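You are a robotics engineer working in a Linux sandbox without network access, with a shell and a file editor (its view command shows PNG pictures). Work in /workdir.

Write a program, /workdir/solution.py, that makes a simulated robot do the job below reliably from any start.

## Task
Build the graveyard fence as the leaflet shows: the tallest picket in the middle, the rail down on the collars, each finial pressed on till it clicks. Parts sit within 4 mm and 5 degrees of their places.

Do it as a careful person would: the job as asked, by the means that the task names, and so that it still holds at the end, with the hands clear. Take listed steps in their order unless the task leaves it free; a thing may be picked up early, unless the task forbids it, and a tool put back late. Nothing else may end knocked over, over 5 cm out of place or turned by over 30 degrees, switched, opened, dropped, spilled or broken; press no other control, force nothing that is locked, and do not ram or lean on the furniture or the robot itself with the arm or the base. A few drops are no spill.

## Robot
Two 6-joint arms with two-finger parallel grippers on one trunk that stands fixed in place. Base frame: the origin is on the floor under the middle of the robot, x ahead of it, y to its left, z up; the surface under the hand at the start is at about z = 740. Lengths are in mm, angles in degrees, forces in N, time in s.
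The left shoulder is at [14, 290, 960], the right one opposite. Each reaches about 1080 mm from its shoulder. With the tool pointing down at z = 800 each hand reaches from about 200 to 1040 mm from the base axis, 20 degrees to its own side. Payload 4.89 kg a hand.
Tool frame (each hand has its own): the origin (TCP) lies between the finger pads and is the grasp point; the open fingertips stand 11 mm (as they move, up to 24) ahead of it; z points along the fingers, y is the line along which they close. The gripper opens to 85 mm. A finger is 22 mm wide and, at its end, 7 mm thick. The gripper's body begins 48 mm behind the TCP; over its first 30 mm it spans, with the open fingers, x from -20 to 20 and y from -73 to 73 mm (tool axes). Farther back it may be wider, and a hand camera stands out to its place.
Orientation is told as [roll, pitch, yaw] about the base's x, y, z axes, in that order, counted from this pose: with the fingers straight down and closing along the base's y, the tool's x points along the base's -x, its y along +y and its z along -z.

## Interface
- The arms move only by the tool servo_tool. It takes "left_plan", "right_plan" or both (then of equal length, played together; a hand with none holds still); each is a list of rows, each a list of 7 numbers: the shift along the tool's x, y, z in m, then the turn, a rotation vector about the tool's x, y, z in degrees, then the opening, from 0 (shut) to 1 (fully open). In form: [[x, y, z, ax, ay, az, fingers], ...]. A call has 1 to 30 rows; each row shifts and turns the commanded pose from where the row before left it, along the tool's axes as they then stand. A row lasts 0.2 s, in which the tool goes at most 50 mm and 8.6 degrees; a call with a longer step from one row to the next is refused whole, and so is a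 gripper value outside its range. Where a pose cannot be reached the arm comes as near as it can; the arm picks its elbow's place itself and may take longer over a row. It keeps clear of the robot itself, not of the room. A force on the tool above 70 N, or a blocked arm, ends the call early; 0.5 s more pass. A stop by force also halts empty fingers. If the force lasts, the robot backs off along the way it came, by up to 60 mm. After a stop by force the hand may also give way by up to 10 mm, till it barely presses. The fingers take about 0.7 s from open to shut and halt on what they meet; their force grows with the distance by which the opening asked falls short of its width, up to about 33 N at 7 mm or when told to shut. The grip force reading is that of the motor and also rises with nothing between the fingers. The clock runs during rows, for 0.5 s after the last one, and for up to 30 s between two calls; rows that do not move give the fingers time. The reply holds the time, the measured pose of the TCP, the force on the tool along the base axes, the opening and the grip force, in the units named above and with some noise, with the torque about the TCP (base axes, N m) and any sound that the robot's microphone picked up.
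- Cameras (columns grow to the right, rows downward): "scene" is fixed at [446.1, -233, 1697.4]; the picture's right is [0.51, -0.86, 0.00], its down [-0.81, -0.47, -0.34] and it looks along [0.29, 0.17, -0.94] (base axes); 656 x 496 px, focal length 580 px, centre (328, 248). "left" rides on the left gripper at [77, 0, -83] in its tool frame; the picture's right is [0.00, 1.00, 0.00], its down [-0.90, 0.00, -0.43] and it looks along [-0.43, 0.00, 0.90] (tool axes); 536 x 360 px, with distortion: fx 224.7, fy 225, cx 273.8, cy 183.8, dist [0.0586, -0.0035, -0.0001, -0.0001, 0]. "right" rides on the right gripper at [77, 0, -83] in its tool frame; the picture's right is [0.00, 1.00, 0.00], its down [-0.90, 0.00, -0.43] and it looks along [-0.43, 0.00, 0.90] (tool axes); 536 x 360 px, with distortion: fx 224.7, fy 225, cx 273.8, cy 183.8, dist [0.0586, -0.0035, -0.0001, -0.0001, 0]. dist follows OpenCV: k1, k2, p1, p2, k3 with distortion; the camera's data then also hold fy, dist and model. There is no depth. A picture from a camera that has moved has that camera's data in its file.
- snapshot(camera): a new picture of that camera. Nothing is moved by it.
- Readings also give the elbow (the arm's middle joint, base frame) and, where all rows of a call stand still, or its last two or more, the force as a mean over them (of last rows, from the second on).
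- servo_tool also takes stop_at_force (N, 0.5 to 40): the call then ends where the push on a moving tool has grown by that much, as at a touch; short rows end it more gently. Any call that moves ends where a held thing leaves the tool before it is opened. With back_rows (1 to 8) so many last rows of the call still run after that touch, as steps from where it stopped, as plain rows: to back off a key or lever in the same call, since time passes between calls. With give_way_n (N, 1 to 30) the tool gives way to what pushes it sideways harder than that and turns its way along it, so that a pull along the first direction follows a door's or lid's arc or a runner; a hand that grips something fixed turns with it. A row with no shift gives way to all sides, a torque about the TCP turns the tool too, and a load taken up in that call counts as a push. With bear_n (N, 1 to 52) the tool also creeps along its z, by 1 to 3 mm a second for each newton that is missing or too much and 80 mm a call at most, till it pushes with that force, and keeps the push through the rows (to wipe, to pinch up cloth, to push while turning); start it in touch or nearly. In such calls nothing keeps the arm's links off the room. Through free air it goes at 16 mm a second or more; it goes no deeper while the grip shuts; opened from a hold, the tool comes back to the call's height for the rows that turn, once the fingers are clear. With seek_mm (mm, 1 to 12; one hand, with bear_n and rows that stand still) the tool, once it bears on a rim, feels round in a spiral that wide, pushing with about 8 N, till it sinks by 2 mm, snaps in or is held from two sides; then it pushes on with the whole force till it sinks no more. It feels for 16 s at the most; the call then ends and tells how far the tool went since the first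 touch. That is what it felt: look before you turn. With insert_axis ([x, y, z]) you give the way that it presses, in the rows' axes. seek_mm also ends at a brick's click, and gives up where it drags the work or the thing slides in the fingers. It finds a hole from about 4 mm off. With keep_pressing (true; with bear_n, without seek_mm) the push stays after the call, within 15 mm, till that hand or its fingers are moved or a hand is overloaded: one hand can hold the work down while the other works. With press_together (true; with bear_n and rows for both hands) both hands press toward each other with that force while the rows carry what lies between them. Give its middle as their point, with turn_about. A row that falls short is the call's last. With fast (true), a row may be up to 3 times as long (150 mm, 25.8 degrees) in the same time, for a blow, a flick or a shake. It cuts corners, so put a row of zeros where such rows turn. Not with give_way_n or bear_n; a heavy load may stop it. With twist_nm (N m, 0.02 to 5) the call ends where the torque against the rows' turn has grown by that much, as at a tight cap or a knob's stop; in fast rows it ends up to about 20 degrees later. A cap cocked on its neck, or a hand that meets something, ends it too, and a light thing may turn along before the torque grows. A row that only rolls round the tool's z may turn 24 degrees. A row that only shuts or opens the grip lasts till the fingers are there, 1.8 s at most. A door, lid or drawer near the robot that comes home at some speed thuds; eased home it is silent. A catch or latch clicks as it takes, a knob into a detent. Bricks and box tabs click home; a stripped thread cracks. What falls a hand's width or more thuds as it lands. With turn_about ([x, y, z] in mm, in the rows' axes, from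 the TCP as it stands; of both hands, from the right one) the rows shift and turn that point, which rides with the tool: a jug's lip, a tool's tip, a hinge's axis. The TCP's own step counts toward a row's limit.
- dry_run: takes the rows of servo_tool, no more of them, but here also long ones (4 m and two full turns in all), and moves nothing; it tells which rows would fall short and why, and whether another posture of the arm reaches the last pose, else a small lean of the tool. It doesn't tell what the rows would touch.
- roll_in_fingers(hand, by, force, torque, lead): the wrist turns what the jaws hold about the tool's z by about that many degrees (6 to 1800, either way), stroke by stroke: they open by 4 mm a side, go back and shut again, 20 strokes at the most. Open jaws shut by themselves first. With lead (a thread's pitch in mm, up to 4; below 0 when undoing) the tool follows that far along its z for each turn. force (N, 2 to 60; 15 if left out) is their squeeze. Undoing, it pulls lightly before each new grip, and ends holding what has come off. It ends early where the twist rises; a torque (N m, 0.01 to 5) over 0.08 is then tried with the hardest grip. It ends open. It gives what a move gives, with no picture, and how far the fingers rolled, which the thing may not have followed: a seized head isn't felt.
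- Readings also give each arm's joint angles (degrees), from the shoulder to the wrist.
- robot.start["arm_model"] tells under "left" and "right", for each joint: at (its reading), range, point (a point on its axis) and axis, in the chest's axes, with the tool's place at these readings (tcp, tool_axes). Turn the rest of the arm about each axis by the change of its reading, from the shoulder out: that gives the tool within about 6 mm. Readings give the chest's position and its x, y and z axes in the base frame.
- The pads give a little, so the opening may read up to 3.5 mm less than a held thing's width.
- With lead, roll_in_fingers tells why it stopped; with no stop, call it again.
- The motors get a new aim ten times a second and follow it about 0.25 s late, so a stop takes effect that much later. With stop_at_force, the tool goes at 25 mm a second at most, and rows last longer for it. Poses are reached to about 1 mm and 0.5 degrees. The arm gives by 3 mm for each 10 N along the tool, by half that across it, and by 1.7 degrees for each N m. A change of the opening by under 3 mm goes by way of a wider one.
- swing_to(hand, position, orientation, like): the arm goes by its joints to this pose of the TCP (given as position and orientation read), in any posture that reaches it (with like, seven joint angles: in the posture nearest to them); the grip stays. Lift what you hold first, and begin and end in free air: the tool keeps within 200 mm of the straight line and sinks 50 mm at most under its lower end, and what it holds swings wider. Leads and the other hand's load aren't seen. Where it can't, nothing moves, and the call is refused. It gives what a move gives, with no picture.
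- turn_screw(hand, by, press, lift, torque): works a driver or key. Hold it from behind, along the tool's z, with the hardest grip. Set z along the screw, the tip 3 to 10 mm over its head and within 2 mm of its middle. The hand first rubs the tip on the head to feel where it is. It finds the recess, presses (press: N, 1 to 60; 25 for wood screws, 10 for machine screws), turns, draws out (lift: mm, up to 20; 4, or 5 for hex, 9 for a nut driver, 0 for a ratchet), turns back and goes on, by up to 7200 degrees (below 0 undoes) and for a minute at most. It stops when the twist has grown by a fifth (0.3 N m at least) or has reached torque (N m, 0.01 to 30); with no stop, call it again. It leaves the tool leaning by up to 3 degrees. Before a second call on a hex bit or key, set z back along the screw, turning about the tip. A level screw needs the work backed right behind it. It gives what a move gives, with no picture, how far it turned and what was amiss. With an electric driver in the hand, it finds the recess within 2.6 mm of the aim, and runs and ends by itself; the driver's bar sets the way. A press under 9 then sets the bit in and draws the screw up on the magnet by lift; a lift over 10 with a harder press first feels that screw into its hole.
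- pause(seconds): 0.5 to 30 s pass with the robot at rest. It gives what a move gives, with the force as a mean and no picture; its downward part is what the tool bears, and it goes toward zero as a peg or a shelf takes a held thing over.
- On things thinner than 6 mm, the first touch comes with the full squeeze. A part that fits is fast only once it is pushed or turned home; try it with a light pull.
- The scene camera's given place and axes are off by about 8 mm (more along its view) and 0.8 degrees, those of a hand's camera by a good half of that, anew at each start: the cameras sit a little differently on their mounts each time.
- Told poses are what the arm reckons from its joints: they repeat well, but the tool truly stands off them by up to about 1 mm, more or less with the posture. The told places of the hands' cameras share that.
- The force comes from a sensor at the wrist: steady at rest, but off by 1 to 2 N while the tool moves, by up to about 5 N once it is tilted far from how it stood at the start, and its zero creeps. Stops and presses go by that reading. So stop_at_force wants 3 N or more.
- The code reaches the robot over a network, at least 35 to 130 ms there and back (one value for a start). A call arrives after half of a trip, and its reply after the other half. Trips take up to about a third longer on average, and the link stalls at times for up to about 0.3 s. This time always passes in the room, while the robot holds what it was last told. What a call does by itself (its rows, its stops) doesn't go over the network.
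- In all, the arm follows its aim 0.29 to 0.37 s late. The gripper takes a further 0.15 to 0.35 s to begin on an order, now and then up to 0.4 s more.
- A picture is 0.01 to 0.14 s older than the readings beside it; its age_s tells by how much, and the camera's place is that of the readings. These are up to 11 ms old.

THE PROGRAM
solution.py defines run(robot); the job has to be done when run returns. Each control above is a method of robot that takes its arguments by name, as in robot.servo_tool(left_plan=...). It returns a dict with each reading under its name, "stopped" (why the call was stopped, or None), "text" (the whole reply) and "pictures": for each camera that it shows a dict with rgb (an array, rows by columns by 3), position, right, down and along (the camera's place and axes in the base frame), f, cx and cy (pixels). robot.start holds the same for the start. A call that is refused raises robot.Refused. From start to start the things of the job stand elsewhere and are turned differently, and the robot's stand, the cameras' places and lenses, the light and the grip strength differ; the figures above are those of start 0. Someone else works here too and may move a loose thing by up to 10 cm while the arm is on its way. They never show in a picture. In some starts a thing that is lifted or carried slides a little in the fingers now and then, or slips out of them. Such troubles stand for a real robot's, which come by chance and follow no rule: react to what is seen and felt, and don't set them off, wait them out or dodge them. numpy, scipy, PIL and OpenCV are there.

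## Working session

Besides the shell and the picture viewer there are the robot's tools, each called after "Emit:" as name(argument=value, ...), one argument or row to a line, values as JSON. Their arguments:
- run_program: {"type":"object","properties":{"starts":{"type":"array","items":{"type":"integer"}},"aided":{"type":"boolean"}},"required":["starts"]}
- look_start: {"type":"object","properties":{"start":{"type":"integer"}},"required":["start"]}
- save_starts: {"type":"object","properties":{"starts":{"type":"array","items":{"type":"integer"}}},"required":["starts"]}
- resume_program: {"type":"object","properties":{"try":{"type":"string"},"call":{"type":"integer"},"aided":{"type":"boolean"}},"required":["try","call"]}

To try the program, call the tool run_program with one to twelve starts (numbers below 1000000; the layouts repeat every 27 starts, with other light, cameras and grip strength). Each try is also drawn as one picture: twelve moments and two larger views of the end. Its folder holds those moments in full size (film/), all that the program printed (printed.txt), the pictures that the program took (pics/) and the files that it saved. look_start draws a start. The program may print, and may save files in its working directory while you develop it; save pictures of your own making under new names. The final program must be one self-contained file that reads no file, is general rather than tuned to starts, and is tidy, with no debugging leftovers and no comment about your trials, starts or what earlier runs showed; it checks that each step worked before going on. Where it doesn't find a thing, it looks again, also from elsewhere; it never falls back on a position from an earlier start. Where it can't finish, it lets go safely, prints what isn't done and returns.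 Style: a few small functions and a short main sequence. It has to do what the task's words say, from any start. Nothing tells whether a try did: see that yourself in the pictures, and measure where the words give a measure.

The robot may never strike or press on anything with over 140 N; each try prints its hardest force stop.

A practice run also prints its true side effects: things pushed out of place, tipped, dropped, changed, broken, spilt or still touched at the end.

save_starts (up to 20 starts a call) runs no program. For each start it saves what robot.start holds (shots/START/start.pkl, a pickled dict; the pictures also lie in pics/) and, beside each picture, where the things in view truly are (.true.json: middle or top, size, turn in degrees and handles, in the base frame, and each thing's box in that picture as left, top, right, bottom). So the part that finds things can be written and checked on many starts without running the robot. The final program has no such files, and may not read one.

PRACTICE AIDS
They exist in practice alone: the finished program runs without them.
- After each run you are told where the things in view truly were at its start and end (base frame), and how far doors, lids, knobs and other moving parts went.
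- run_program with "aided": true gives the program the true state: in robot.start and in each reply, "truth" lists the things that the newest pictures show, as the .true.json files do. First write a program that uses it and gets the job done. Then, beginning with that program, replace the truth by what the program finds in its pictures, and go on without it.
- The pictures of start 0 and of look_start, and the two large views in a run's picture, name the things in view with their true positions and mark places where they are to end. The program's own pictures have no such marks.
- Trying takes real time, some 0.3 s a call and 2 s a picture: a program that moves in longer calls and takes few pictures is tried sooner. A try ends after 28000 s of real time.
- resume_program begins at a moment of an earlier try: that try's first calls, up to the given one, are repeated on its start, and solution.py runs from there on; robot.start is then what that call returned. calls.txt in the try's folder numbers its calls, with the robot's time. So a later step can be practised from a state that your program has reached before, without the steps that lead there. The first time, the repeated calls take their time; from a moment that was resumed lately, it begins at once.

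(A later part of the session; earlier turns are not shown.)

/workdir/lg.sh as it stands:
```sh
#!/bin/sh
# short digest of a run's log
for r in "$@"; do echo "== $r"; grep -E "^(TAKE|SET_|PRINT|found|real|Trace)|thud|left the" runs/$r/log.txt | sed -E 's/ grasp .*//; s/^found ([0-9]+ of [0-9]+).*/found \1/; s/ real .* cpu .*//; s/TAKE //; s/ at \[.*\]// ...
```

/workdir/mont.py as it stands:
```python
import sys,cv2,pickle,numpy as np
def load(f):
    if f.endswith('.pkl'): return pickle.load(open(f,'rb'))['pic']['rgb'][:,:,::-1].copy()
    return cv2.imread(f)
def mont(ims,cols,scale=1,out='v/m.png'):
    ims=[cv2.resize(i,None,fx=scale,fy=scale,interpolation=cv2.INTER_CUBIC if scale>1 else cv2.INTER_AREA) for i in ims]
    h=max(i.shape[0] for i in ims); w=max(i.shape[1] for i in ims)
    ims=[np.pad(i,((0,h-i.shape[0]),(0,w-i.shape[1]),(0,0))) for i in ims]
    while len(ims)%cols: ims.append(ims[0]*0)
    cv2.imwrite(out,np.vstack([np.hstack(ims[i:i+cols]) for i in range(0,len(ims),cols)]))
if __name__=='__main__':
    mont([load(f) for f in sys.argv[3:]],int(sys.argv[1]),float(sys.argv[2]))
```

```bash
cd /workdir && cat src/d_see.py src/e_find.py; cat dev.py
```

```text
# ---------------------------------------------------------------- seeing

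# Log brightness, log red/green and log green/blue, less those of bare wood; then their spreads.
PALETTE = {"wood": ((0.0, 0.0, 0.0), (0.38, 0.055, 0.06)),
           "grey": ((-0.48, -0.062, -0.135), (0.30, 0.05, 0.05)),
           "dark": ((-1.45, -0.05, -0.14), (0.45, 0.11, 0.12)),
           "white": ((0.10, -0.03, -0.14), (0.25, 0.05, 0.05)),
           "red": ((-0.70, 0.40, 0.09), (0.55, 0.12, 0.12)),
           "brass": ((-0.75, 0.21, 0.66), (0.55, 0.10, 0.21)),
           "other": ((-0.50, 0.0, 0.0), (4.0, 4.0, 4.0))}


def tones(rgb):
    red, green, blue = np.log(cv2.GaussianBlur(rgb.astype(np.float32), (0, 0), 0.7) + 3).transpose(2, 0, 1)
    return np.dstack([(red + green + blue) / 3, red - green, green - blue])


def wood_tone(rgb):
    """How a camera renders bare wood: the yellowest of the bright, pale colours in a picture of the table."""
    tone = tones(rgb).reshape(-1, 3)
    tone = tone[(tone[:, 0] > np.median(tone[:, 0])) & (abs(tone[:, 1] - 0.08) < 0.16) & (tone[:, 2] < 0.5)]
    return np.median(tone[tone[:, 2] > np.percentile(tone[:, 2], 85) - 0.09], axis=0)


def colour_shares(rgb, wood):
    """For each colour of the kit and its surroundings, how well each pixel matches it (0 to 1)."""
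    tone = tones(rgb) - wood
    bare = (abs(tone) < (0.7, 0.05, 0.06)).all(axis=2)
    tone[..., 0] -= np.median(tone[bare, 0]) if bare.mean() > 0.08 else 0
    odds = {name: np.exp(-0.5 * (((tone - middle) / spread) ** 2).sum(axis=2))
            for name, (middle, spread) in PALETTE.items()}
    odds["other"] *= 0.001
    total = sum(odds.values())
    shares = {name: value / total for name, value in odds.items()}
    shares["grey"] += shares["white"] / 2
    shares["relief"] = np.hypot(*np.gradient(cv2.GaussianBlur(tone[..., 0], (0, 0), 1.5)))
    return {name: share.astype(np.float32) for name, share in shares.items()}


def sample(image, pixels):
    return cv2.remap(image, pixels.astype(np.float32), None, cv2.INTER_LINEAR, borderMode=cv2.BORDER_REPLICATE)


class View:
    """A picture from a hand camera, with the pose that the hand had."""

    def __init__(self, arm, picture):
        self.arm, self.tool, self.lens = arm, arm.pose, picture
        self.rgb = picture["rgb"].astype(np.float32)
        self.shares = colour_shares(self.rgb, arm.wood)
        self.load = [Part(arm.load.name, self.tool @ arm.hold)] if arm.load else []
        self.hand = [carry(self.tool, corners) for corners in hand_boxes(arm.reading("grip_width"))]

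    @property
    def margin(self):
        """Each pixel's distance from the fingers or the picture's border."""
        clear = np.pad(np.ones(np.subtract(self.rgb.shape[:2], 2), np.uint8), 1)
        for corners in self.hand:
            cv2.fillConvexPoly(clear, cv2.convexHull(self.project(corners).astype(np.int32)), 0)
        return cv2.distanceTransform(clear, cv2.DIST_L2, 3)

    def project(self, points, camera=None):
        """Pixels of points; those beside or behind the camera land far outside the picture."""
        local = carry(inverse(self.tool @ self.arm.mount if camera is None else camera), points)
        flat = np.clip(local[..., :2] / np.maximum(local[..., 2:], 1), -2.5, 2.5)
        square = (flat ** 2).sum(-1, keepdims=True)
        lens = self.lens
        bent = flat * (1 + lens["dist"][0] * square + lens["dist"][1] * square ** 2)
        return bent * (lens["f"], lens["fy"]) + (lens["cx"], lens["cy"])

    def outline(self, part, others):
        """Points on a part's visible outline: place, pixel, outward direction there, colour."""
        camera = self.tool @ self.arm.mount
        eye, margin, rims = camera[:3, 3], self.margin, []
        for block in (block for block in part.blocks if block.colour):
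            corners = carry(part.pose, block.corners)
            local = carry(inverse(camera), corners)
            flat = local[:, :2] / np.maximum(local[:, 2:], 5)
            ring = cv2.convexHull(flat.astype(np.float32), returnPoints=False)[:, 0]
            ring = np.r_[ring, ring[0]]
            spans = np.linalg.norm(np.diff(corners[ring], axis=0), axis=1)
            run = np.r_[0, np.cumsum(spans)]
            marks = np.arange(1, run[-1], 5 if len(corners) == 8 else 2)
            points, ahead = (np.transpose([np.interp(m, run, c) for c in corners[ring].T]) for m in (marks, marks + 0.01))
            outward = np.cross(ahead - points, points - eye)
            outward *= np.sign((outward * (points - corners.mean(0))).sum(1))[:, None]
            outward /= np.linalg.norm(outward, axis=1)[:, None] + 1e-12
            pixels = self.project(points)
            along = self.project(ahead) - pixels
            normals = along[:, ::-1] * (1, -1) / (np.linalg.norm(along, axis=1)[:, None] + 1e-12)
            normals *= np.sign((normals * (self.project(points + 0.1 * outward) - pixels)).sum(1))[:, None]
            beside = points + outward * np.linalg.norm(points - eye, axis=1)[:, None] * 2.5 / self.lens["f"]
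            keep = sample(margin, pixels[None])[0] > 4
            for body in {part, *others, *self.load}:
                back = inverse(body.pose)
                origin = carry(back, eye)
                for other in body.blocks:
                    if other.solid and keep.any() and not (body is part and other is block):
                        alike = other.colour == block.colour
                        entry = other.entry(origin, carry(back, (beside if alike else points)[keep]) - origin)
                        keep[keep] = entry > (1e9 if alike else 0.99)
            rims.append((points[keep], pixels[keep], normals[keep], block.colour))
        return [rim for rim in rims if len(rim[0])]

    def edges(self, pixels, normals, colour, reach):
        """How far out along each normal the colour really ends; NaN where it does not.

        Sharp steps count, while the slow ramps of shadows hardly do."""
        def at(profile, out):
            return np.roll(profile, round(-2 * out), axis=1)[:, 6:-6]

        steps = np.arange(-reach - 3.5, reach + 3.6, 0.5)
        lines = pixels[:, None] + steps[:, None] * normals[:, None]
        side = normals[:, None, ::-1] * (0.7, -0.7)
        rgb, share = ((sample(image, lines + side) + sample(image, lines - side)) / 2
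                      for image in (self.rgb, self.shares[colour]))
        slope = np.linalg.norm(at(rgb, 1) - at(rgb, -1) - (at(rgb, 3) - at(rgb, -3)) / 4, axis=2)
        inside, outside = ((at(share, 1.5 * way) + at(share, 2.5 * way)) / 2 for way in (-1, 1))
        ends = inside * (1 - (0.97 if colour in ("red", "brass") else 0.7) * outside)
        merit = np.minimum(ends, 0.6) * slope * np.exp(-0.5 * (steps[6:-6] / reach) ** 2)
        merit = merit[:, 1:-1] * (slope[:, 1:-1] >= np.maximum(slope[:, :-2], slope[:, 2:]))
        rows, best = np.arange(len(pixels)), merit.argmax(1)
        before, top, after = (slope[rows, best + k] for k in range(3))
        offset = steps[7 + best] + np.clip(0.25 * (after - before) / (2 * top - before - after + 1e-6), -0.5, 0.5)
        return np.where(merit[rows, best] > 1, offset, np.nan)


def fit(part, views, leeway, others=(), frame=None, mount_leeway=np.zeros(6), reaches=(10, 6, 3, 2)):
    """Moves a part till its outline lies on the edges in the views.

    The leeway is how far it may be off, along and about the axes of a frame. With mount leeway
    the camera's place on the hand is corrected too. Returns the numbers of outline points that
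    then lie on an edge and that do not."""
    frame = shift(*part.middle) if frame is None else frame
    arm, first, mount = views[0].arm, inverse(frame) @ part.pose, views[0].arm.mount
    scale = np.diag(np.r_[leeway, mount_leeway, 0.3])
    scale = scale[:, scale.any(axis=0)]
    guess, found = np.zeros(scale.shape[1]), np.zeros(0)

    def misfit(guess):
        step = scale @ guess
        part.pose, arm.mount = frame @ nudge(step[:6]) @ first, mount @ nudge(step[6:12])
        return np.concatenate([((view.project(carry(part.pose, points)) - targets) * normals).sum(1)
                               for view, points, targets, normals in matches]) + step[12]

    for reach in reaches:
        matches = []
        for view in views:
            for points, pixels, normals, colour in view.outline(part, others):
                targets = pixels + normals * view.edges(pixels, normals, colour, reach)[:, None]
                matches.append((view, carry(inverse(part.pose), points), targets, normals))
        if not matches:
            return 0, 0
        errors = misfit(guess)
        seen = np.isfinite(errors)
        slopes = np.transpose([misfit(guess + 0.01 * unit) - errors for unit in np.eye(len(guess))])[seen] / 0.01
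        change = np.zeros(len(guess))
        for width in np.geomspace(reach, reach / 4, 5):
            weighted = slopes.T / (1 + ((errors[seen] + slopes @ change) / width) ** 2)
            change = -np.linalg.solve(weighted @ slopes + np.eye(len(guess)), weighted @ errors[seen] + guess)
        guess += change
        found = abs(misfit(guess)) < 1.2
    return found.sum(), (~found).sum()


def convincing(counts):
    hits, misses = counts
    return hits > 20 + misses


# ---------------------------------------------------------------- finding

CELL = 3.0
GRID = np.stack(np.meshgrid(np.arange(300, 1200, CELL), np.arange(-750, 550, CELL), indexing="ij"), axis=-1)


def level(height):
    return np.dstack([GRID, np.full(GRID.shape[:2], height)])


def from_above(views, colour, height, hidden=()):
    """Each view's share of a colour on a level plane, and the weight that it deserves there."""
    plane, shares, weights = level(height), [], []
    for view in views:
        margin = view.margin
        for part in hidden:
            cv2.fillConvexPoly(margin, cv2.convexHull(view.project(part.skin).astype(np.int32)), 0)
        pixels = view.project(plane)
        shares.append(sample(view.shares[colour], pixels))
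        weights.append((sample(cv2.erode(margin, np.ones((9, 9))), pixels) > 0)
                       / np.linalg.norm((plane - view.tool[:3, 3]) / 300, axis=2) ** 2)
    return np.array(shares), np.array(weights)


def mosaic(views, colour, height, hidden=()):
    shares, weights = from_above(views, colour, height, hidden)
    return ((shares * weights).sum(axis=0) / (weights.sum(axis=0) + 1e-6)).astype(np.float32)


def sightings(name, rest, views, hidden=(), most=14):
    """Poses at which the views show something like a part that rests in a given way, best first."""
    blocks = [block for block in SHAPES[name] if block.colour]
    corners = carry(rest, np.vstack([block.corners for block in blocks]))
    middle = (corners.min(axis=0) + corners.max(axis=0)) / 2
    maps = {colour: mosaic(views, colour, middle[2], hidden) for colour in {block.colour for block in blocks}}
    length, width = np.ptp(corners[:, :2], axis=0)
    half = int(length / 2 / CELL) + 8
    angles = np.linspace(0, 360, int(length / 3) if length > 1.5 * width else 1, endpoint=False)
    poses, scores = [turn("z", angle) @ shift(*-middle[:2]) @ rest for angle in angles], []
    for pose in poses:
        stencil = np.zeros((2 * half + 1,) * 2, np.uint8)
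        for block in blocks:
            outline = (carry(pose, block.corners)[:, 1::-1] / CELL + half).round().astype(np.int32)
            cv2.fillConvexPoly(stencil, cv2.convexHull(outline), list(maps).index(block.colour) + 1)
        around = (cv2.dilate(stencil, np.ones((9, 9))) > 0) & (stencil == 0)
        scores.append(0)
        for number, (colour, image) in enumerate(maps.items(), 1):
            kernel = (stencil == number) / (stencil == number).sum() - around / around.sum()
            scores[-1] += cv2.filter2D(image, -1, kernel) * (1 if colour == blocks[0].colour else 0.4)
    scores = np.array(scores)
    peaks = np.argwhere((scores == maximum_filter(scores, (3, 7, 7), mode="wrap")) & (scores > 0.25))
    peaks = sorted(peaks, key=lambda peak: -scores[tuple(peak)])[:most]
    return [shift(*GRID[row, column]) @ poses[angle] for angle, row, column in peaks]


def find_parts(names, views, known):
    """As many of the named parts as the views show, apart from those that are known."""
    rated = []
    for name in sorted(set(names)):
        for rest in RESTS[name]:
            for pose in sightings(name, rest, views, known):
                part = Part(name, pose)
                hits, misses = fit(part, views, (8, 8, 8, 8, 8, 8), known, reaches=(8, 5, 3, 2))
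                if part.upright:
                    height = min((TABLE_Z, BOARD_Z), key=lambda z: abs(z - part.pose[2, 3]))
                    part.pose = shift(*part.middle[:2], height)
                    hits, misses = fit(part, views, (3, 3, 0.5, 0, 0, 0), known, reaches=(3, 2))
                if convincing((hits, misses)) and TABLE_Z - 20 < part.skin[:, 2].min() < BOARD_Z + 45:
                    rated.append((hits - misses, part))
    wanted, found = list(names), []
    for _, part in sorted(rated, key=lambda entry: -entry[0]):
        if part.name in wanted and all(other.distance(part.middle) > 9 for other in found):
            wanted.remove(part.name)
            found.append(part)
    return found


def find_clutter(views, parts):
    """Points on all else that stands on the table. What is white is the leaflet, leaning back."""
    shares, weights = from_above(views, "wood", TABLE_Z, parts)
    bare = (shares * (weights > 0)).max(axis=0) > 0.5
    covered = cv2.morphologyEx(np.uint8(weights.any(axis=0) & ~bare), cv2.MORPH_OPEN, np.ones((7, 7)))
    covered = cv2.morphologyEx(covered, cv2.MORPH_CLOSE, np.ones((23, 23))) > 0
    _, patches, sizes, _ = cv2.connectedComponentsWithStats(cv2.erode(np.uint8(bare), np.ones((5, 5))))
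    table = np.zeros(bare.shape, np.uint8)
    wood = cv2.findNonZero(np.uint8(patches == 1 + sizes[1:, cv2.CC_STAT_AREA].argmax()))
    cv2.fillConvexPoly(table, cv2.convexHull(wood), 1)
    ahead = GRID[..., 0]
    covered &= ahead > np.where(table, ahead, np.inf).min(axis=0) + 20
    depth = ahead - np.maximum.accumulate(np.where(covered, 0, ahead), axis=0)
    white = cv2.dilate(cv2.blur(mosaic(views, "white", TABLE_Z, parts), (9, 9)), np.ones((15, 15))) > 0.3
    height = np.where(white, np.minimum(2.4 * depth, 275), 100)
    cells = np.dstack([GRID, height])[::3, ::3][covered[::3, ::3]]
    return np.vstack([cells * (1, 1, share) + TABLE_Z * UP for share in (0.5, 1)])


def find_free_spots(views):
    """Places where the table or the board is bare and level."""
    rough = (mosaic(views, "relief", BOARD_Z - 4) > 0.022) | (mosaic(views, "wood", BOARD_Z - 4) < 0.5)
    room = cv2.distanceTransform(np.uint8(~rough), cv2.DIST_L2, 3) * CELL
    return GRID[::6, ::6][room[::6, ::6] > 25]




# ================= dev logging
import pickle, time, traceback, builtins
np.set_printoptions(precision=1, suppress=True, linewidth=200)
T0 = time.time(); LOG = open('log.txt', 'w'); REC = []; LAST = {}
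def log(*a):
    builtins.print(*a, file=LOG, flush=True)
def print(*a):
    log('PRINT', *a); builtins.print(*[str(x)[:110] for x in a])
def _things(r):
    t = r.get('truth') or []
    return t if isinstance(t, list) else t['things']
def _err(p):
    ts = [t for t in LAST.get('truth', []) if p.name in t['name']]
    if not ts: return ''
    c = carry(p.pose, (0, 0, {'sill': 20, 'rail': 7, 'finial': 28}.get(p.name) or PICKET_LENGTH[p.name] / 2))
    t = min(ts, key=lambda t: np.linalg.norm(c - t['centre']))
    return 'err %s tilt %.1f/%s' % (c - t['centre'], np.degrees(np.arccos(np.clip(p.pose[2, 2], -1, 1))), t['tilt'])
_send = Arm.send
def send(self, rows, **o):
    s = _send(self, rows, **o); r = self.reply; LAST['n'] = LAST.get('n', 0) + 1
    if o or s or r.get('heard') or len(rows) > 1:
        log('   send', LAST['n'], self.side[0], len(rows), o or '', 't%.0f' % r['clock'], np.array(self.reading('position')), 'F', np.array(self.reading('force')), 'w', self.reading('grip_width'), r.get('heard') or '', (s or '')[:90] if s and 'as was asked' not in s else 'TOUCH' if s else '')
    return s
Arm.send = send
def look(self):
    r = self.robot.snapshot(camera=self.side); LAST['n'] += 1; LAST['truth'] = _things(r)
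    v = View(self, r['pictures'][self.side]); v.n = len(REC)
    REC.append(dict(side=self.side, pic=dict(r['pictures'][self.side]), T=self.pose, w=self.reading('grip_width'), truth=LAST['truth'], mount=self.mount, wood=self.wood,
                    load=self.load and (self.load.name, self.hold), parts=[(p.name, p.pose) for p in LAST['bench'].others()]))
    log('  look', v.n, 'call', LAST['n']); return v
Arm.look = look
_follow = Arm.follow
def follow(self, *poses, **k):
    r = _follow(self, *poses, **k)
    if not r: log('      miss', ' '.join('%.2f' % x for x in gap(poses[-1], self.pose)))
    return r
Arm.follow = follow
_fit = fit
def fit(part, views, *a, **k):
    b = part.pose; c = _fit(part, views, *a, **k)
    if not LAST.get('quiet'): log('  fit', part.name, [v.n for v in views], int(c[0]), int(c[1]), 'moved', gap(b, part.pose), _err(part))
    return c
_fp = find_parts
def find_parts(names, views, known):
    LAST['quiet'] = 1; f = _fp(names, views, known); LAST['quiet'] = 0
    log('found', len(f), 'of', len(names), *['%s%s%s' % (p.name[0], p.middle.round().astype(int), '' if p.kind != 'finial' or p.upright else 'lying') for p in f]); return f
def _wrap(name, say):
    f = globals()[name]
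    def g(*a, **k):
        log(name.upper(), say(*a), 'real %.0f cpu %.0f' % (time.time() - T0, time.process_time())); return f(*a, **k)
    globals()[name] = g
_wrap('take', lambda b, p: '%s %s cost %.1f at %s lean %.0f grasp %s' % (p.part.name, p.arm.side, p.cost, p.part.middle, np.degrees(np.arccos(-p.grasp[2, 2])), p.grasp[:3, 3]))
_wrap('install', lambda b, s, a, g: str(s))
_wrap('set_down', lambda b, a, p: str(p[:3, 3]))
_wrap('set_aside', lambda b, p, *a: p.name)
_init = Bench.__init__
def init(self, robot): _init(self, robot); LAST['bench'] = self
Bench.__init__ = init
_run = run
ATTEMPTS = 4
def run(robot):
    t0 = time.time()
    try: _run(robot)
    except Exception: log(traceback.format_exc()); print('CRASH', traceback.format_exc().splitlines()[-1])
    for a in LAST['bench'].arms: log('mount', gap(a.told_mount, a.mount))
    log('real', time.time() - t0, 'cpu', time.process_time())
    pickle.dump(REC, open('rec.pkl', 'wb'))
```

```bash
cd /workdir && cat t13.py; echo ------; cat t14.py; echo -----; cat t8.py; ls runs | tail -30
```

```text
"""kinematic dry run of the whole job: t13.py STARTS [seed]"""
from t8 import *
import sys, lay, os
class KR:
    Refused=KeyError
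    def __init__(s,st):
        s.start=pickle.load(open(f'shots/{st}/start.pkl','rb')); s.r={k:v for k,v in s.start.items() if k!='pictures'}; s.rows=0
        s.T={h:shift(*s.r[h+'_position'])@turn('xyz',*s.r[h+'_orientation'])@POINT_DOWN for h in('left','right')}
    def servo_tool(s,left_plan=None,right_plan=None,**o):
        h='left' if left_plan else 'right'; arm=s.bench.arms[h=='right']
        for r in left_plan or right_plan:
            assert np.linalg.norm(r[:3])<.0501 and np.linalg.norm(r[3:6])<8.61
            s.T[h]=s.T[h]@nudge(np.r_[np.array(r[:3])*1000,r[3:6]]); s.rows+=1
        stop=None
        if o.get('stop_at_force')==4: s.T[h]=raised(s.T[h],17); stop='as was asked'
        s.r[h+'_position']=s.T[h][:3,3].tolist(); s.r[h+'_orientation']=Rotation.from_matrix((s.T[h]@POINT_DOWN)[:3,:3]).as_euler('xyz',degrees=True).tolist()
        s.r[h+'_grip_width']=r[6]*85 if r[6] else HELD_WIDTH[arm.load.kind]
        return dict(s.r,stopped=stop,heard='snap')
def views_of(st):
    if st in STARTS+[10,12]:
        M=pickle.load(open('v/mounts.pkl','rb')); arms,V,T=load(st)
        for side in arms: arms[side].mount=M.get((st,side),arms[side].mount)
        return [v for v in V if v.name=='survey']
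    import glob
    R=rec(sorted(glob.glob(f'runs/*_start{st}/rec.pkl'))[-1].split('/')[1]); return [view(R,i,[r for r in R if r['side']==R[i]['side']][-1]['mount']) for i in range(7)]
def world(st):
    P=[Part(*tpose(t)) for t in lay.truth(st) if tpose(t)[0]]
    f=f'v/world{st}.pkl'
    if not os.path.exists(f):
        S=views_of(st); sill=[p for p in P if p.name=='sill']; found=find_parts([s[0] for s in STEPS],S,sill)
        pickle.dump(([(p.name,p.pose) for p in sill+found],find_clutter(S,sill+found),find_free_spots(S)),open(f,'wb'))
    P,c,fr=pickle.load(open(f,'rb')); return [Part(*p) for p in P],c,fr
class V: pass
def dry(st,disturb=None,say=print):
    P,clutter,free=world(st); R=KR(st); out=[]; n=[0]
    def survey(b):
        R.bench=b; n[0]+=1
        if n[0]>3: raise StopIteration
        if b.sill: return
        b.sill=P[0]; b.loose=P[1:]; b.clutter,b.free_spots=clutter,free
        if b.sill.pose[1,0]<0: b.sill.pose=b.sill.pose@turn('z',180)
        for p in b.loose:
            if p.kind=='picket': b.rack=np.vstack([b.rack,carry(likenesses(p,p.pose)[0][1],RACK_BARS)])
        if disturb: disturb(b,out)
    def inspect(b,views,steps):
        for s in steps: b.built[s]=Part(s[0],b.sill.pose@seat(*s))
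    old=dict(vars(sol)),dict(vars(Bench)),Arm.look
    Bench.survey,Bench.inspect,Bench.track_sill,Bench.lean=survey,inspect,lambda *a:True,lambda *a:np.zeros(3)
    Arm.look=lambda a:None; sol.confirm=sol.check_hold=lambda *a:None
    take0=sol.take
    def take(b,p): out.append('%s%s%.1fL%d'%(p.part.name[0],p.arm.side[0].upper(),p.cost,np.degrees(np.arccos(-p.grasp[2,2]))+.5)); take0(b,p)
    sd0=sol.set_down
    def sd(b,a,p): out.append('down%s'%p[:2,3].round().astype(int).tolist()); sd0(b,a,p)
    sol.take,sol.set_down,sol.print=take,sd,lambda *a:out.append('<'+' '.join(map(str,a))[:70]+'>')
    t0=time.time()
    try: sol.run(R)
    except StopIteration: pass
    finally:
        for k in('take','set_down','confirm','check_hold'): setattr(sol,k,old[0][k])
        for k in('survey','inspect','track_sill','lean'): setattr(Bench,k,old[1][k])
        Arm.look=old[2]
    say(st,' '.join(out),'rows',R.rows,'%.0fs'%(time.time()-t0)); return out
if __name__=='__main__':
    for st in sys.argv[1:]: dry(int(st))
------
from t13 import *
import t13
R=rec('010_start27'); S=[view(R,i,[r for r in R if r['side']==R[i]['side']][-1]['mount']) for i in range(7)]
v=view(R,32); K=KR(0); b=Bench(K); b.sill=v.parts[0]
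P=v.parts; print([(p.name[0],p.middle.round()) for p in P])
b.built={s:Part(s[0],b.sill.pose@seat(*s)) for s in STEPS[:3]}; b.loose=[p for p in P[1:] if p.middle[2]<800]
b.clutter=find_clutter(S,view(R,15).parts)
goal=b.sill.pose@seat(*STEPS[3]); parts=[p for p in b.loose if p.name=='short picket']; fin=[p for p in b.loose if p.name=='finial']
pl=plan_move(b,parts,goal,31.5); fr=plan_move(b,parts,goal,31.5,fin)
for x in pl,fr: print(x.cost,x.arm and (x.arm.side,x.part.middle,x.grasp[:3,3],x.goal[:3,0]))
tools=[pose@fr.grasp@shift(z=-k) for pose in (fr.start,fr.goal) for k in (0,35,80)]
for f in fin: print(f.middle,[round(clearance(fr.arm,t,29,KDTree(f.skin),0),1) for t in tools])
-----
"""replay helpers for rec.pkl"""
from tv import *
def rec(run):
    R=pickle.load(open(f'runs/{run}/rec.pkl','rb')); return R
def view(R,i,mount=None):
    d=R[i]; a=FA(d['side'],d['mount'] if mount is None else mount); a.pose=d['T']; a.w=d['w']; a.wood=wood_tone([r for r in R if r['side']==d['side']][0]['pic']['rgb'])
    if d['load']: a.load=Part(d['load'][0],np.eye(4)); a.hold=d['load'][1]
    v=View(a,d['pic']); v.parts=[Part(*p) for p in d['parts']]; v.truth=d['truth']; return v
if __name__=='__main__':
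    import sys
    R=rec(sys.argv[1]); ims=[]
    for i in map(int,sys.argv[2:]):
        v=view(R,i); ims.append(draw(v,v.parts+v.load,2))
    mont(ims,2 if len(ims)<5 else 3,0.9 if len(ims)<5 else 0.6)
007_start12
007_start13
007_start15
007_start17
007_start18
007_start2
007_start21
007_start3
007_start5
007_start7
008_start9
009_start0
009_start1
009_start15
010_start27
010_start32
010_start42
010_start45
011_start56
011_start57
011_start58
011_start60
011_start61
011_start62
011_start64
011_start65
011_start66
011_start68
011_start70
011_start71
```

```bash
cd /workdir && ./lg.sh 011_start65; grep -n -A40 "TAKE rail" runs/011_start65/log.txt | head -90; cat tv.py lay.py
```

```text
== 011_start65
found 1 of 1|found 11 of 11|tall left cost 0.6 lean 58|medium left cost 1.0 lean 58|medium left cost 0.8 lean 58|short left cost 2.0 lean 58|short left cost 0.4 lean 58|rail right cost 1.5 lean 4|   send 137 r 12  t282 [ 836.  -206.8 1004.1] F [ 0.1  0.6 -0.3] w 0.0  stopped in row 12 (right hand): the held thing left the tool; the co|PRINT Setback: stopped in row 12 (right hand): the held thing left the tool; the commanded pose is now the measured one|found 6 of 6|SET_ASIDE rail|PRINT Setback: the rail cannot be brought to its place|found 6 of 6|SET_ASIDE rail|PRINT Setback: the rail cannot be brought to its place|found 6 of 6|SET_ASIDE rail|PRINT Setback: the rail cannot be brought to its place|PRINT Not done: rail at hole 3, finial at hole 5, finial at hole 1, finial at hole 4, finial at hole 2, finial at hole 3|real 584.0072424411774 cpu 59.01108975|
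descents 5 installs 6
257:TAKE rail right cost 1.5 at [ 734.1 -154.   763.6] lean 4 grasp [-113.3    0.    25. ] real 397 cpu 32
258-   send 126 l 23  t264 [ 419.6  540.  1098.8] F [1.4 0.4 0.6] w 28.8  
259-      miss 0.40 0.00 1.20 0.10 -0.10 0.10
260-   send 127 r 19  t268 [ 732.9 -273.   860.9] F [ 0.2  0.1 -0.4] w 45.3  
261-      miss -0.49 0.49 -0.34 0.09 0.04 0.10
262-  look 40 call 128
263-  fit rail [40] 124 2 moved [ 1.7 -0.4  0.  -0.5 -0.3 -0.2] err [ 0.5  0.7 -0.4] tilt 2.4/0
264-  fit rail [40] 123 2 moved [ 0.1 -0.1  0.  -0.5 -0.2 -0. ] err [ 0.5  0.8 -0.4] tilt 2.0/0
265-   send 129 r 4  t270 [ 730.6 -268.1  815.6] F [-0.4  0.5 -0.1] w 45.3  
266-      miss -0.54 -0.40 -0.65 -0.01 0.07 -0.09
267-   send 130 r 9 {'stop_at_force': 6} t272 [ 729.5 -265.9  780.5] F [-0.1  0.3 -0.6] w 45.3  
268-      miss 0.25 -0.29 -0.47 -0.01 0.07 -0.09
269-  look 41 call 131
270-  fit rail [41] 64 2 moved [-0.4 -0.1  0.1 -0.9  0.4 -0. ] err [ 0.5  0.5 -0.2] tilt 1.0/0
271-  fit rail [40, 41] 190 2 moved [ 0.  -0.1  0.2 -0.5 -0.1 -0. ] err [ 0.6  0.5 -0. ] tilt 0.7/0
272-   send 132 r 2  t274 [ 729.4 -265.5  781.8] F [-0.4  0.  -0.1] w 45.3  
273-      miss -0.38 -0.55 -0.79 -0.25 -0.03 -0.12
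274-   send 133 r 2  t275 [ 729.3 -265.6  781.7] F [-0.3  0.3 -0.4] w 45.3  
275-      miss -0.27 -0.46 -0.69 -0.25 -0.03 -0.12
276-   send 134 r 2  t276 [ 729.2 -265.4  780.4] F [-0.4  0.4 -0.4] w 45.3  
277-      miss -0.36 -0.36 0.62 0.18 0.27 0.28
278-   send 136 r 6  t280 [ 728.9 -265.5  829.9] F [ 0.3 -0.1 -1.5] w 32.0  
279-      miss 0.16 0.39 0.49 0.00 0.10 0.00
280-INSTALL ('rail', 0) real 419 cpu 33
281-   send 137 r 12  t282 [ 836.  -206.8 1004.1] F [ 0.1  0.6 -0.3] w 0.0  stopped in row 12 (right hand): the held thing left the tool; the commanded pose is now th
282-PRINT Setback: stopped in row 12 (right hand): the held thing left the tool; the commanded pose is now the measured one
283-   send 139 r 6  t286 [ 835.7 -212.2 1083.5] F [-0.1  0.  -0.6] w 45.3  
284-      miss -0.12 0.33 0.52 -0.00 0.00 -0.00
285-   send 140 r 20  t291 [ 419.9 -539.9 1100.6] F [0.3 0.1 0.3] w 45.3  
286-      miss 0.10 0.10 -0.60 -0.00 -0.10 -0.20
287-   send 141 l 14  t294 [ 484.9  258.5 1069.4] F [ 1.4 -0.2  1. ] w 28.8  
288-      miss 0.63 -0.43 0.60 0.00 -0.10 0.10
289-  look 42 call 143
290-   send 144 l 13  t299 [ 725.2  228.6 1069.7] F [ 0.7 -0.1  0.3] w 84.9  
291-      miss 0.35 -0.33 0.27 0.21 -0.20 0.10
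292-  look 43 call 145
293-   send 146 l 14  t303 [ 505.4   29.4 1069.8] F [1.9 1.5 0.7] w 84.9  
294-      miss 0.13 0.47 0.20 0.10 0.20 -0.10
295-  look 44 call 147
296-   send 148 l 20  t308 [ 420.   540.4 1100.9] F [1.8 0.5 1.1] w 84.9  
297-      miss 0.00 0.40 -0.90 -0.10 0.00 -0.10
"""offline test helpers"""
import pickle, numpy as np, cv2, time, sol
from sol import *
from mont import mont
np.set_printoptions(precision=2, suppress=True, linewidth=160)
class FA:
    def __init__(s, side, mount): s.side, s.mount, s.told_mount, s.load = side, mount, mount, None
    def reading(s, n): return s.w
def load(st):
    V = pickle.load(open(f'runs/007_start{st}/views.pkl', 'rb'))
    arms = {v['side']: FA(v['side'], v['mount']) for v in V}
    out = []; truth = {}
    for v in V:
        a = arms[v['side']]; a.wood = getattr(a,'wood',wood_tone(v['pic']['rgb'])); a.pose, a.w = v['T'], v['w']
        w = View(a, v['pic']); w.name = v['name']; out.append(w)
        for t in v['truth']: truth[(t['name'], tuple(t['centre']))] = t
    return arms, out, list(truth.values())
def tpose(t):
    n = t['name']; c = shift(*t['centre'])
    if 'sill' in n: return 'sill', c @ turn('z', t['yaw']) @ shift(z=-20)
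    if 'rail' in n: return 'rail', c @ turn('z', t['yaw']) @ shift(z=-7)
    if 'picket' in n: return n, c @ turn('z', t['yaw'] + 90) @ turn('y', t['tilt']) @ shift(z=-PICKET_LENGTH[n] / 2)
    if 'finial' in n: return n, c @ turn('y', t['tilt']) @ shift(z=-28)
    return None, None
def draw(view, parts, s=3, crop=None, reach=3):
    im = cv2.resize((255*(view.rgb[:, :, ::-1]/255)**0.75).astype('u1'), None, fx=s, fy=s, interpolation=cv2.INTER_CUBIC)
    for p in parts:
        for pts, px, n, col in view.outline(p, [q for q in parts if q is not p]):
            e = view.edges(px, n, col, reach)
            for a, b, d in zip(px, n, e):
                P = lambda q: (int(((q[0] + .5) * s - .5) * 4), int(((q[1] + .5) * s - .5) * 4))
                cv2.circle(im, P(a), 4, (0, 255, 0) if abs(d) < 1.2 else (0, 0, 255), -1, shift=2)
                if abs(d) > 0.6: cv2.line(im, P(a), P(a + b * d), (255, 255, 0), 1, shift=2)
    if crop: im = im[crop[1] * s:crop[3] * s, crop[0] * s:crop[2] * s]
    return im
def classes(view):
    C = dict(wood=(150, 220, 240), grey=(128, 128, 128), dark=(0, 0, 0), white=(255, 255, 255), red=(0, 0, 255), brass=(0, 200, 0), other=(255, 0, 255))
    im = sum(view.shares[k][..., None] * np.array(c) for k, c in C.items()).astype('u1')
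    im[(view.margin > 0) & (view.margin < 1.5)] = (255, 128, 0)
    return im
STARTS = [1, 2, 3, 5, 7, 13, 15, 17, 18, 21]
import pickle, cv2, numpy as np, json
def truth(s):
    th={}
    for c in ['scene','left','right']:
        for t in json.load(open(f'shots/{s}/pics/000_{c}.true.json'))['things']:
            th[(t['name'],tuple(t['centre']))]=t
    return list(th.values())
if __name__=='__main__':
  for s in range(27):
    th=truth(s)
    f=lambda t:'(%d,%d,%d y%d t%d)'%(*t['centre'],t['yaw'],t['tilt'])
    print(s,'sill',*[f(t) for t in th if 'sill' in t['name']],'rail',*[f(t) for t in th if 'rail' in t['name']], 'board',*[f(t)+str(t['size']) for t in th if 'board' in t['name']])
    print('   P',*[t['name'][0]+f(t) for t in sorted(th,key=lambda t:-t['centre'][1]) if 'picket' in t['name']])
    print('   F',*[f(t) for t in th if 'finial' in t['name']])
```

```bash
cd /workdir && ls runs/011_start65 runs/011_start65/film | head -60; cat runs/011_start65/printed.txt | head -20
```

```text
runs/011_start65:
calls.txt
film
film.png
log.txt
pics
printed.txt
rec.pkl
solution.py

runs/011_start65/film:
00_0s.png
01_18s.png
02_49s.png
03_73s.png
04_113s.png
05_134s.png
06_172s.png
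07_213s.png
08_253s.png
09_299s.png
10_382s.png
11_426s.png
Setback: stopped in row 12 (right hand): the held thing left the tool; the commanded pose is now the measured one
Setback: the rail cannot be brought to its place
Setback: the rail cannot be brought to its place
Setback: the rail cannot be brought to its place
Not done: rail at hole 3, finial at hole 5, finial at hole 1, finial at hole 4, finial at hole 2, finial at ho
```

View /workdir/runs/011_start65/film/11_426s.png

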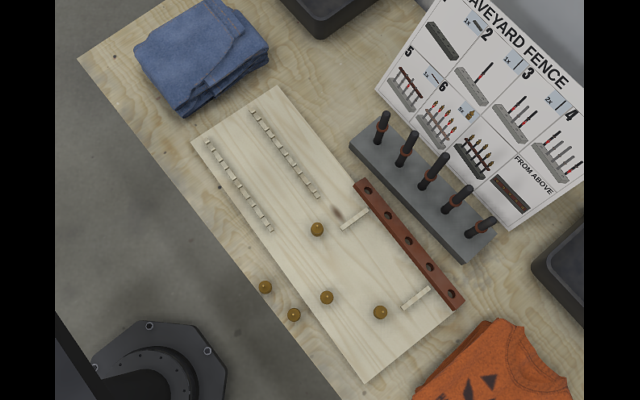

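```bash
cd /workdir && python3 t8.py 011_start65 40 45 46 48 && grep -n "found" runs/011_start65/log.txt
```

```text
26:found 1 of 1 s[886 -86 771]
68:found 11 of 11 t[690 253 765] m[674 154 765] m[671 104 765] s[658  55 765] s[665 204 765] r[ 734 -154  764] f[664 -25 772] f[ 655 -228  772] f[513 -48 763] f[ 593 -140  772] f[ 523 -125  763]
322:found 6 of 6 r[ 793 -159  752] f[664 -25 772] f[ 655 -228  772] f[ 593 -141  772] f[513 -49 763] f[ 523 -125  763]
362:found 6 of 6 r[ 792 -159  752] f[664 -25 772] f[ 655 -228  772] f[ 523 -125  762] f[ 594 -141  772] f[512 -48 763]
402:found 6 of 6 r[ 792 -159  752] f[664 -25 772] f[513 -48 763] f[ 655 -228  772] f[ 593 -141  772] f[ 523 -125  763]
```

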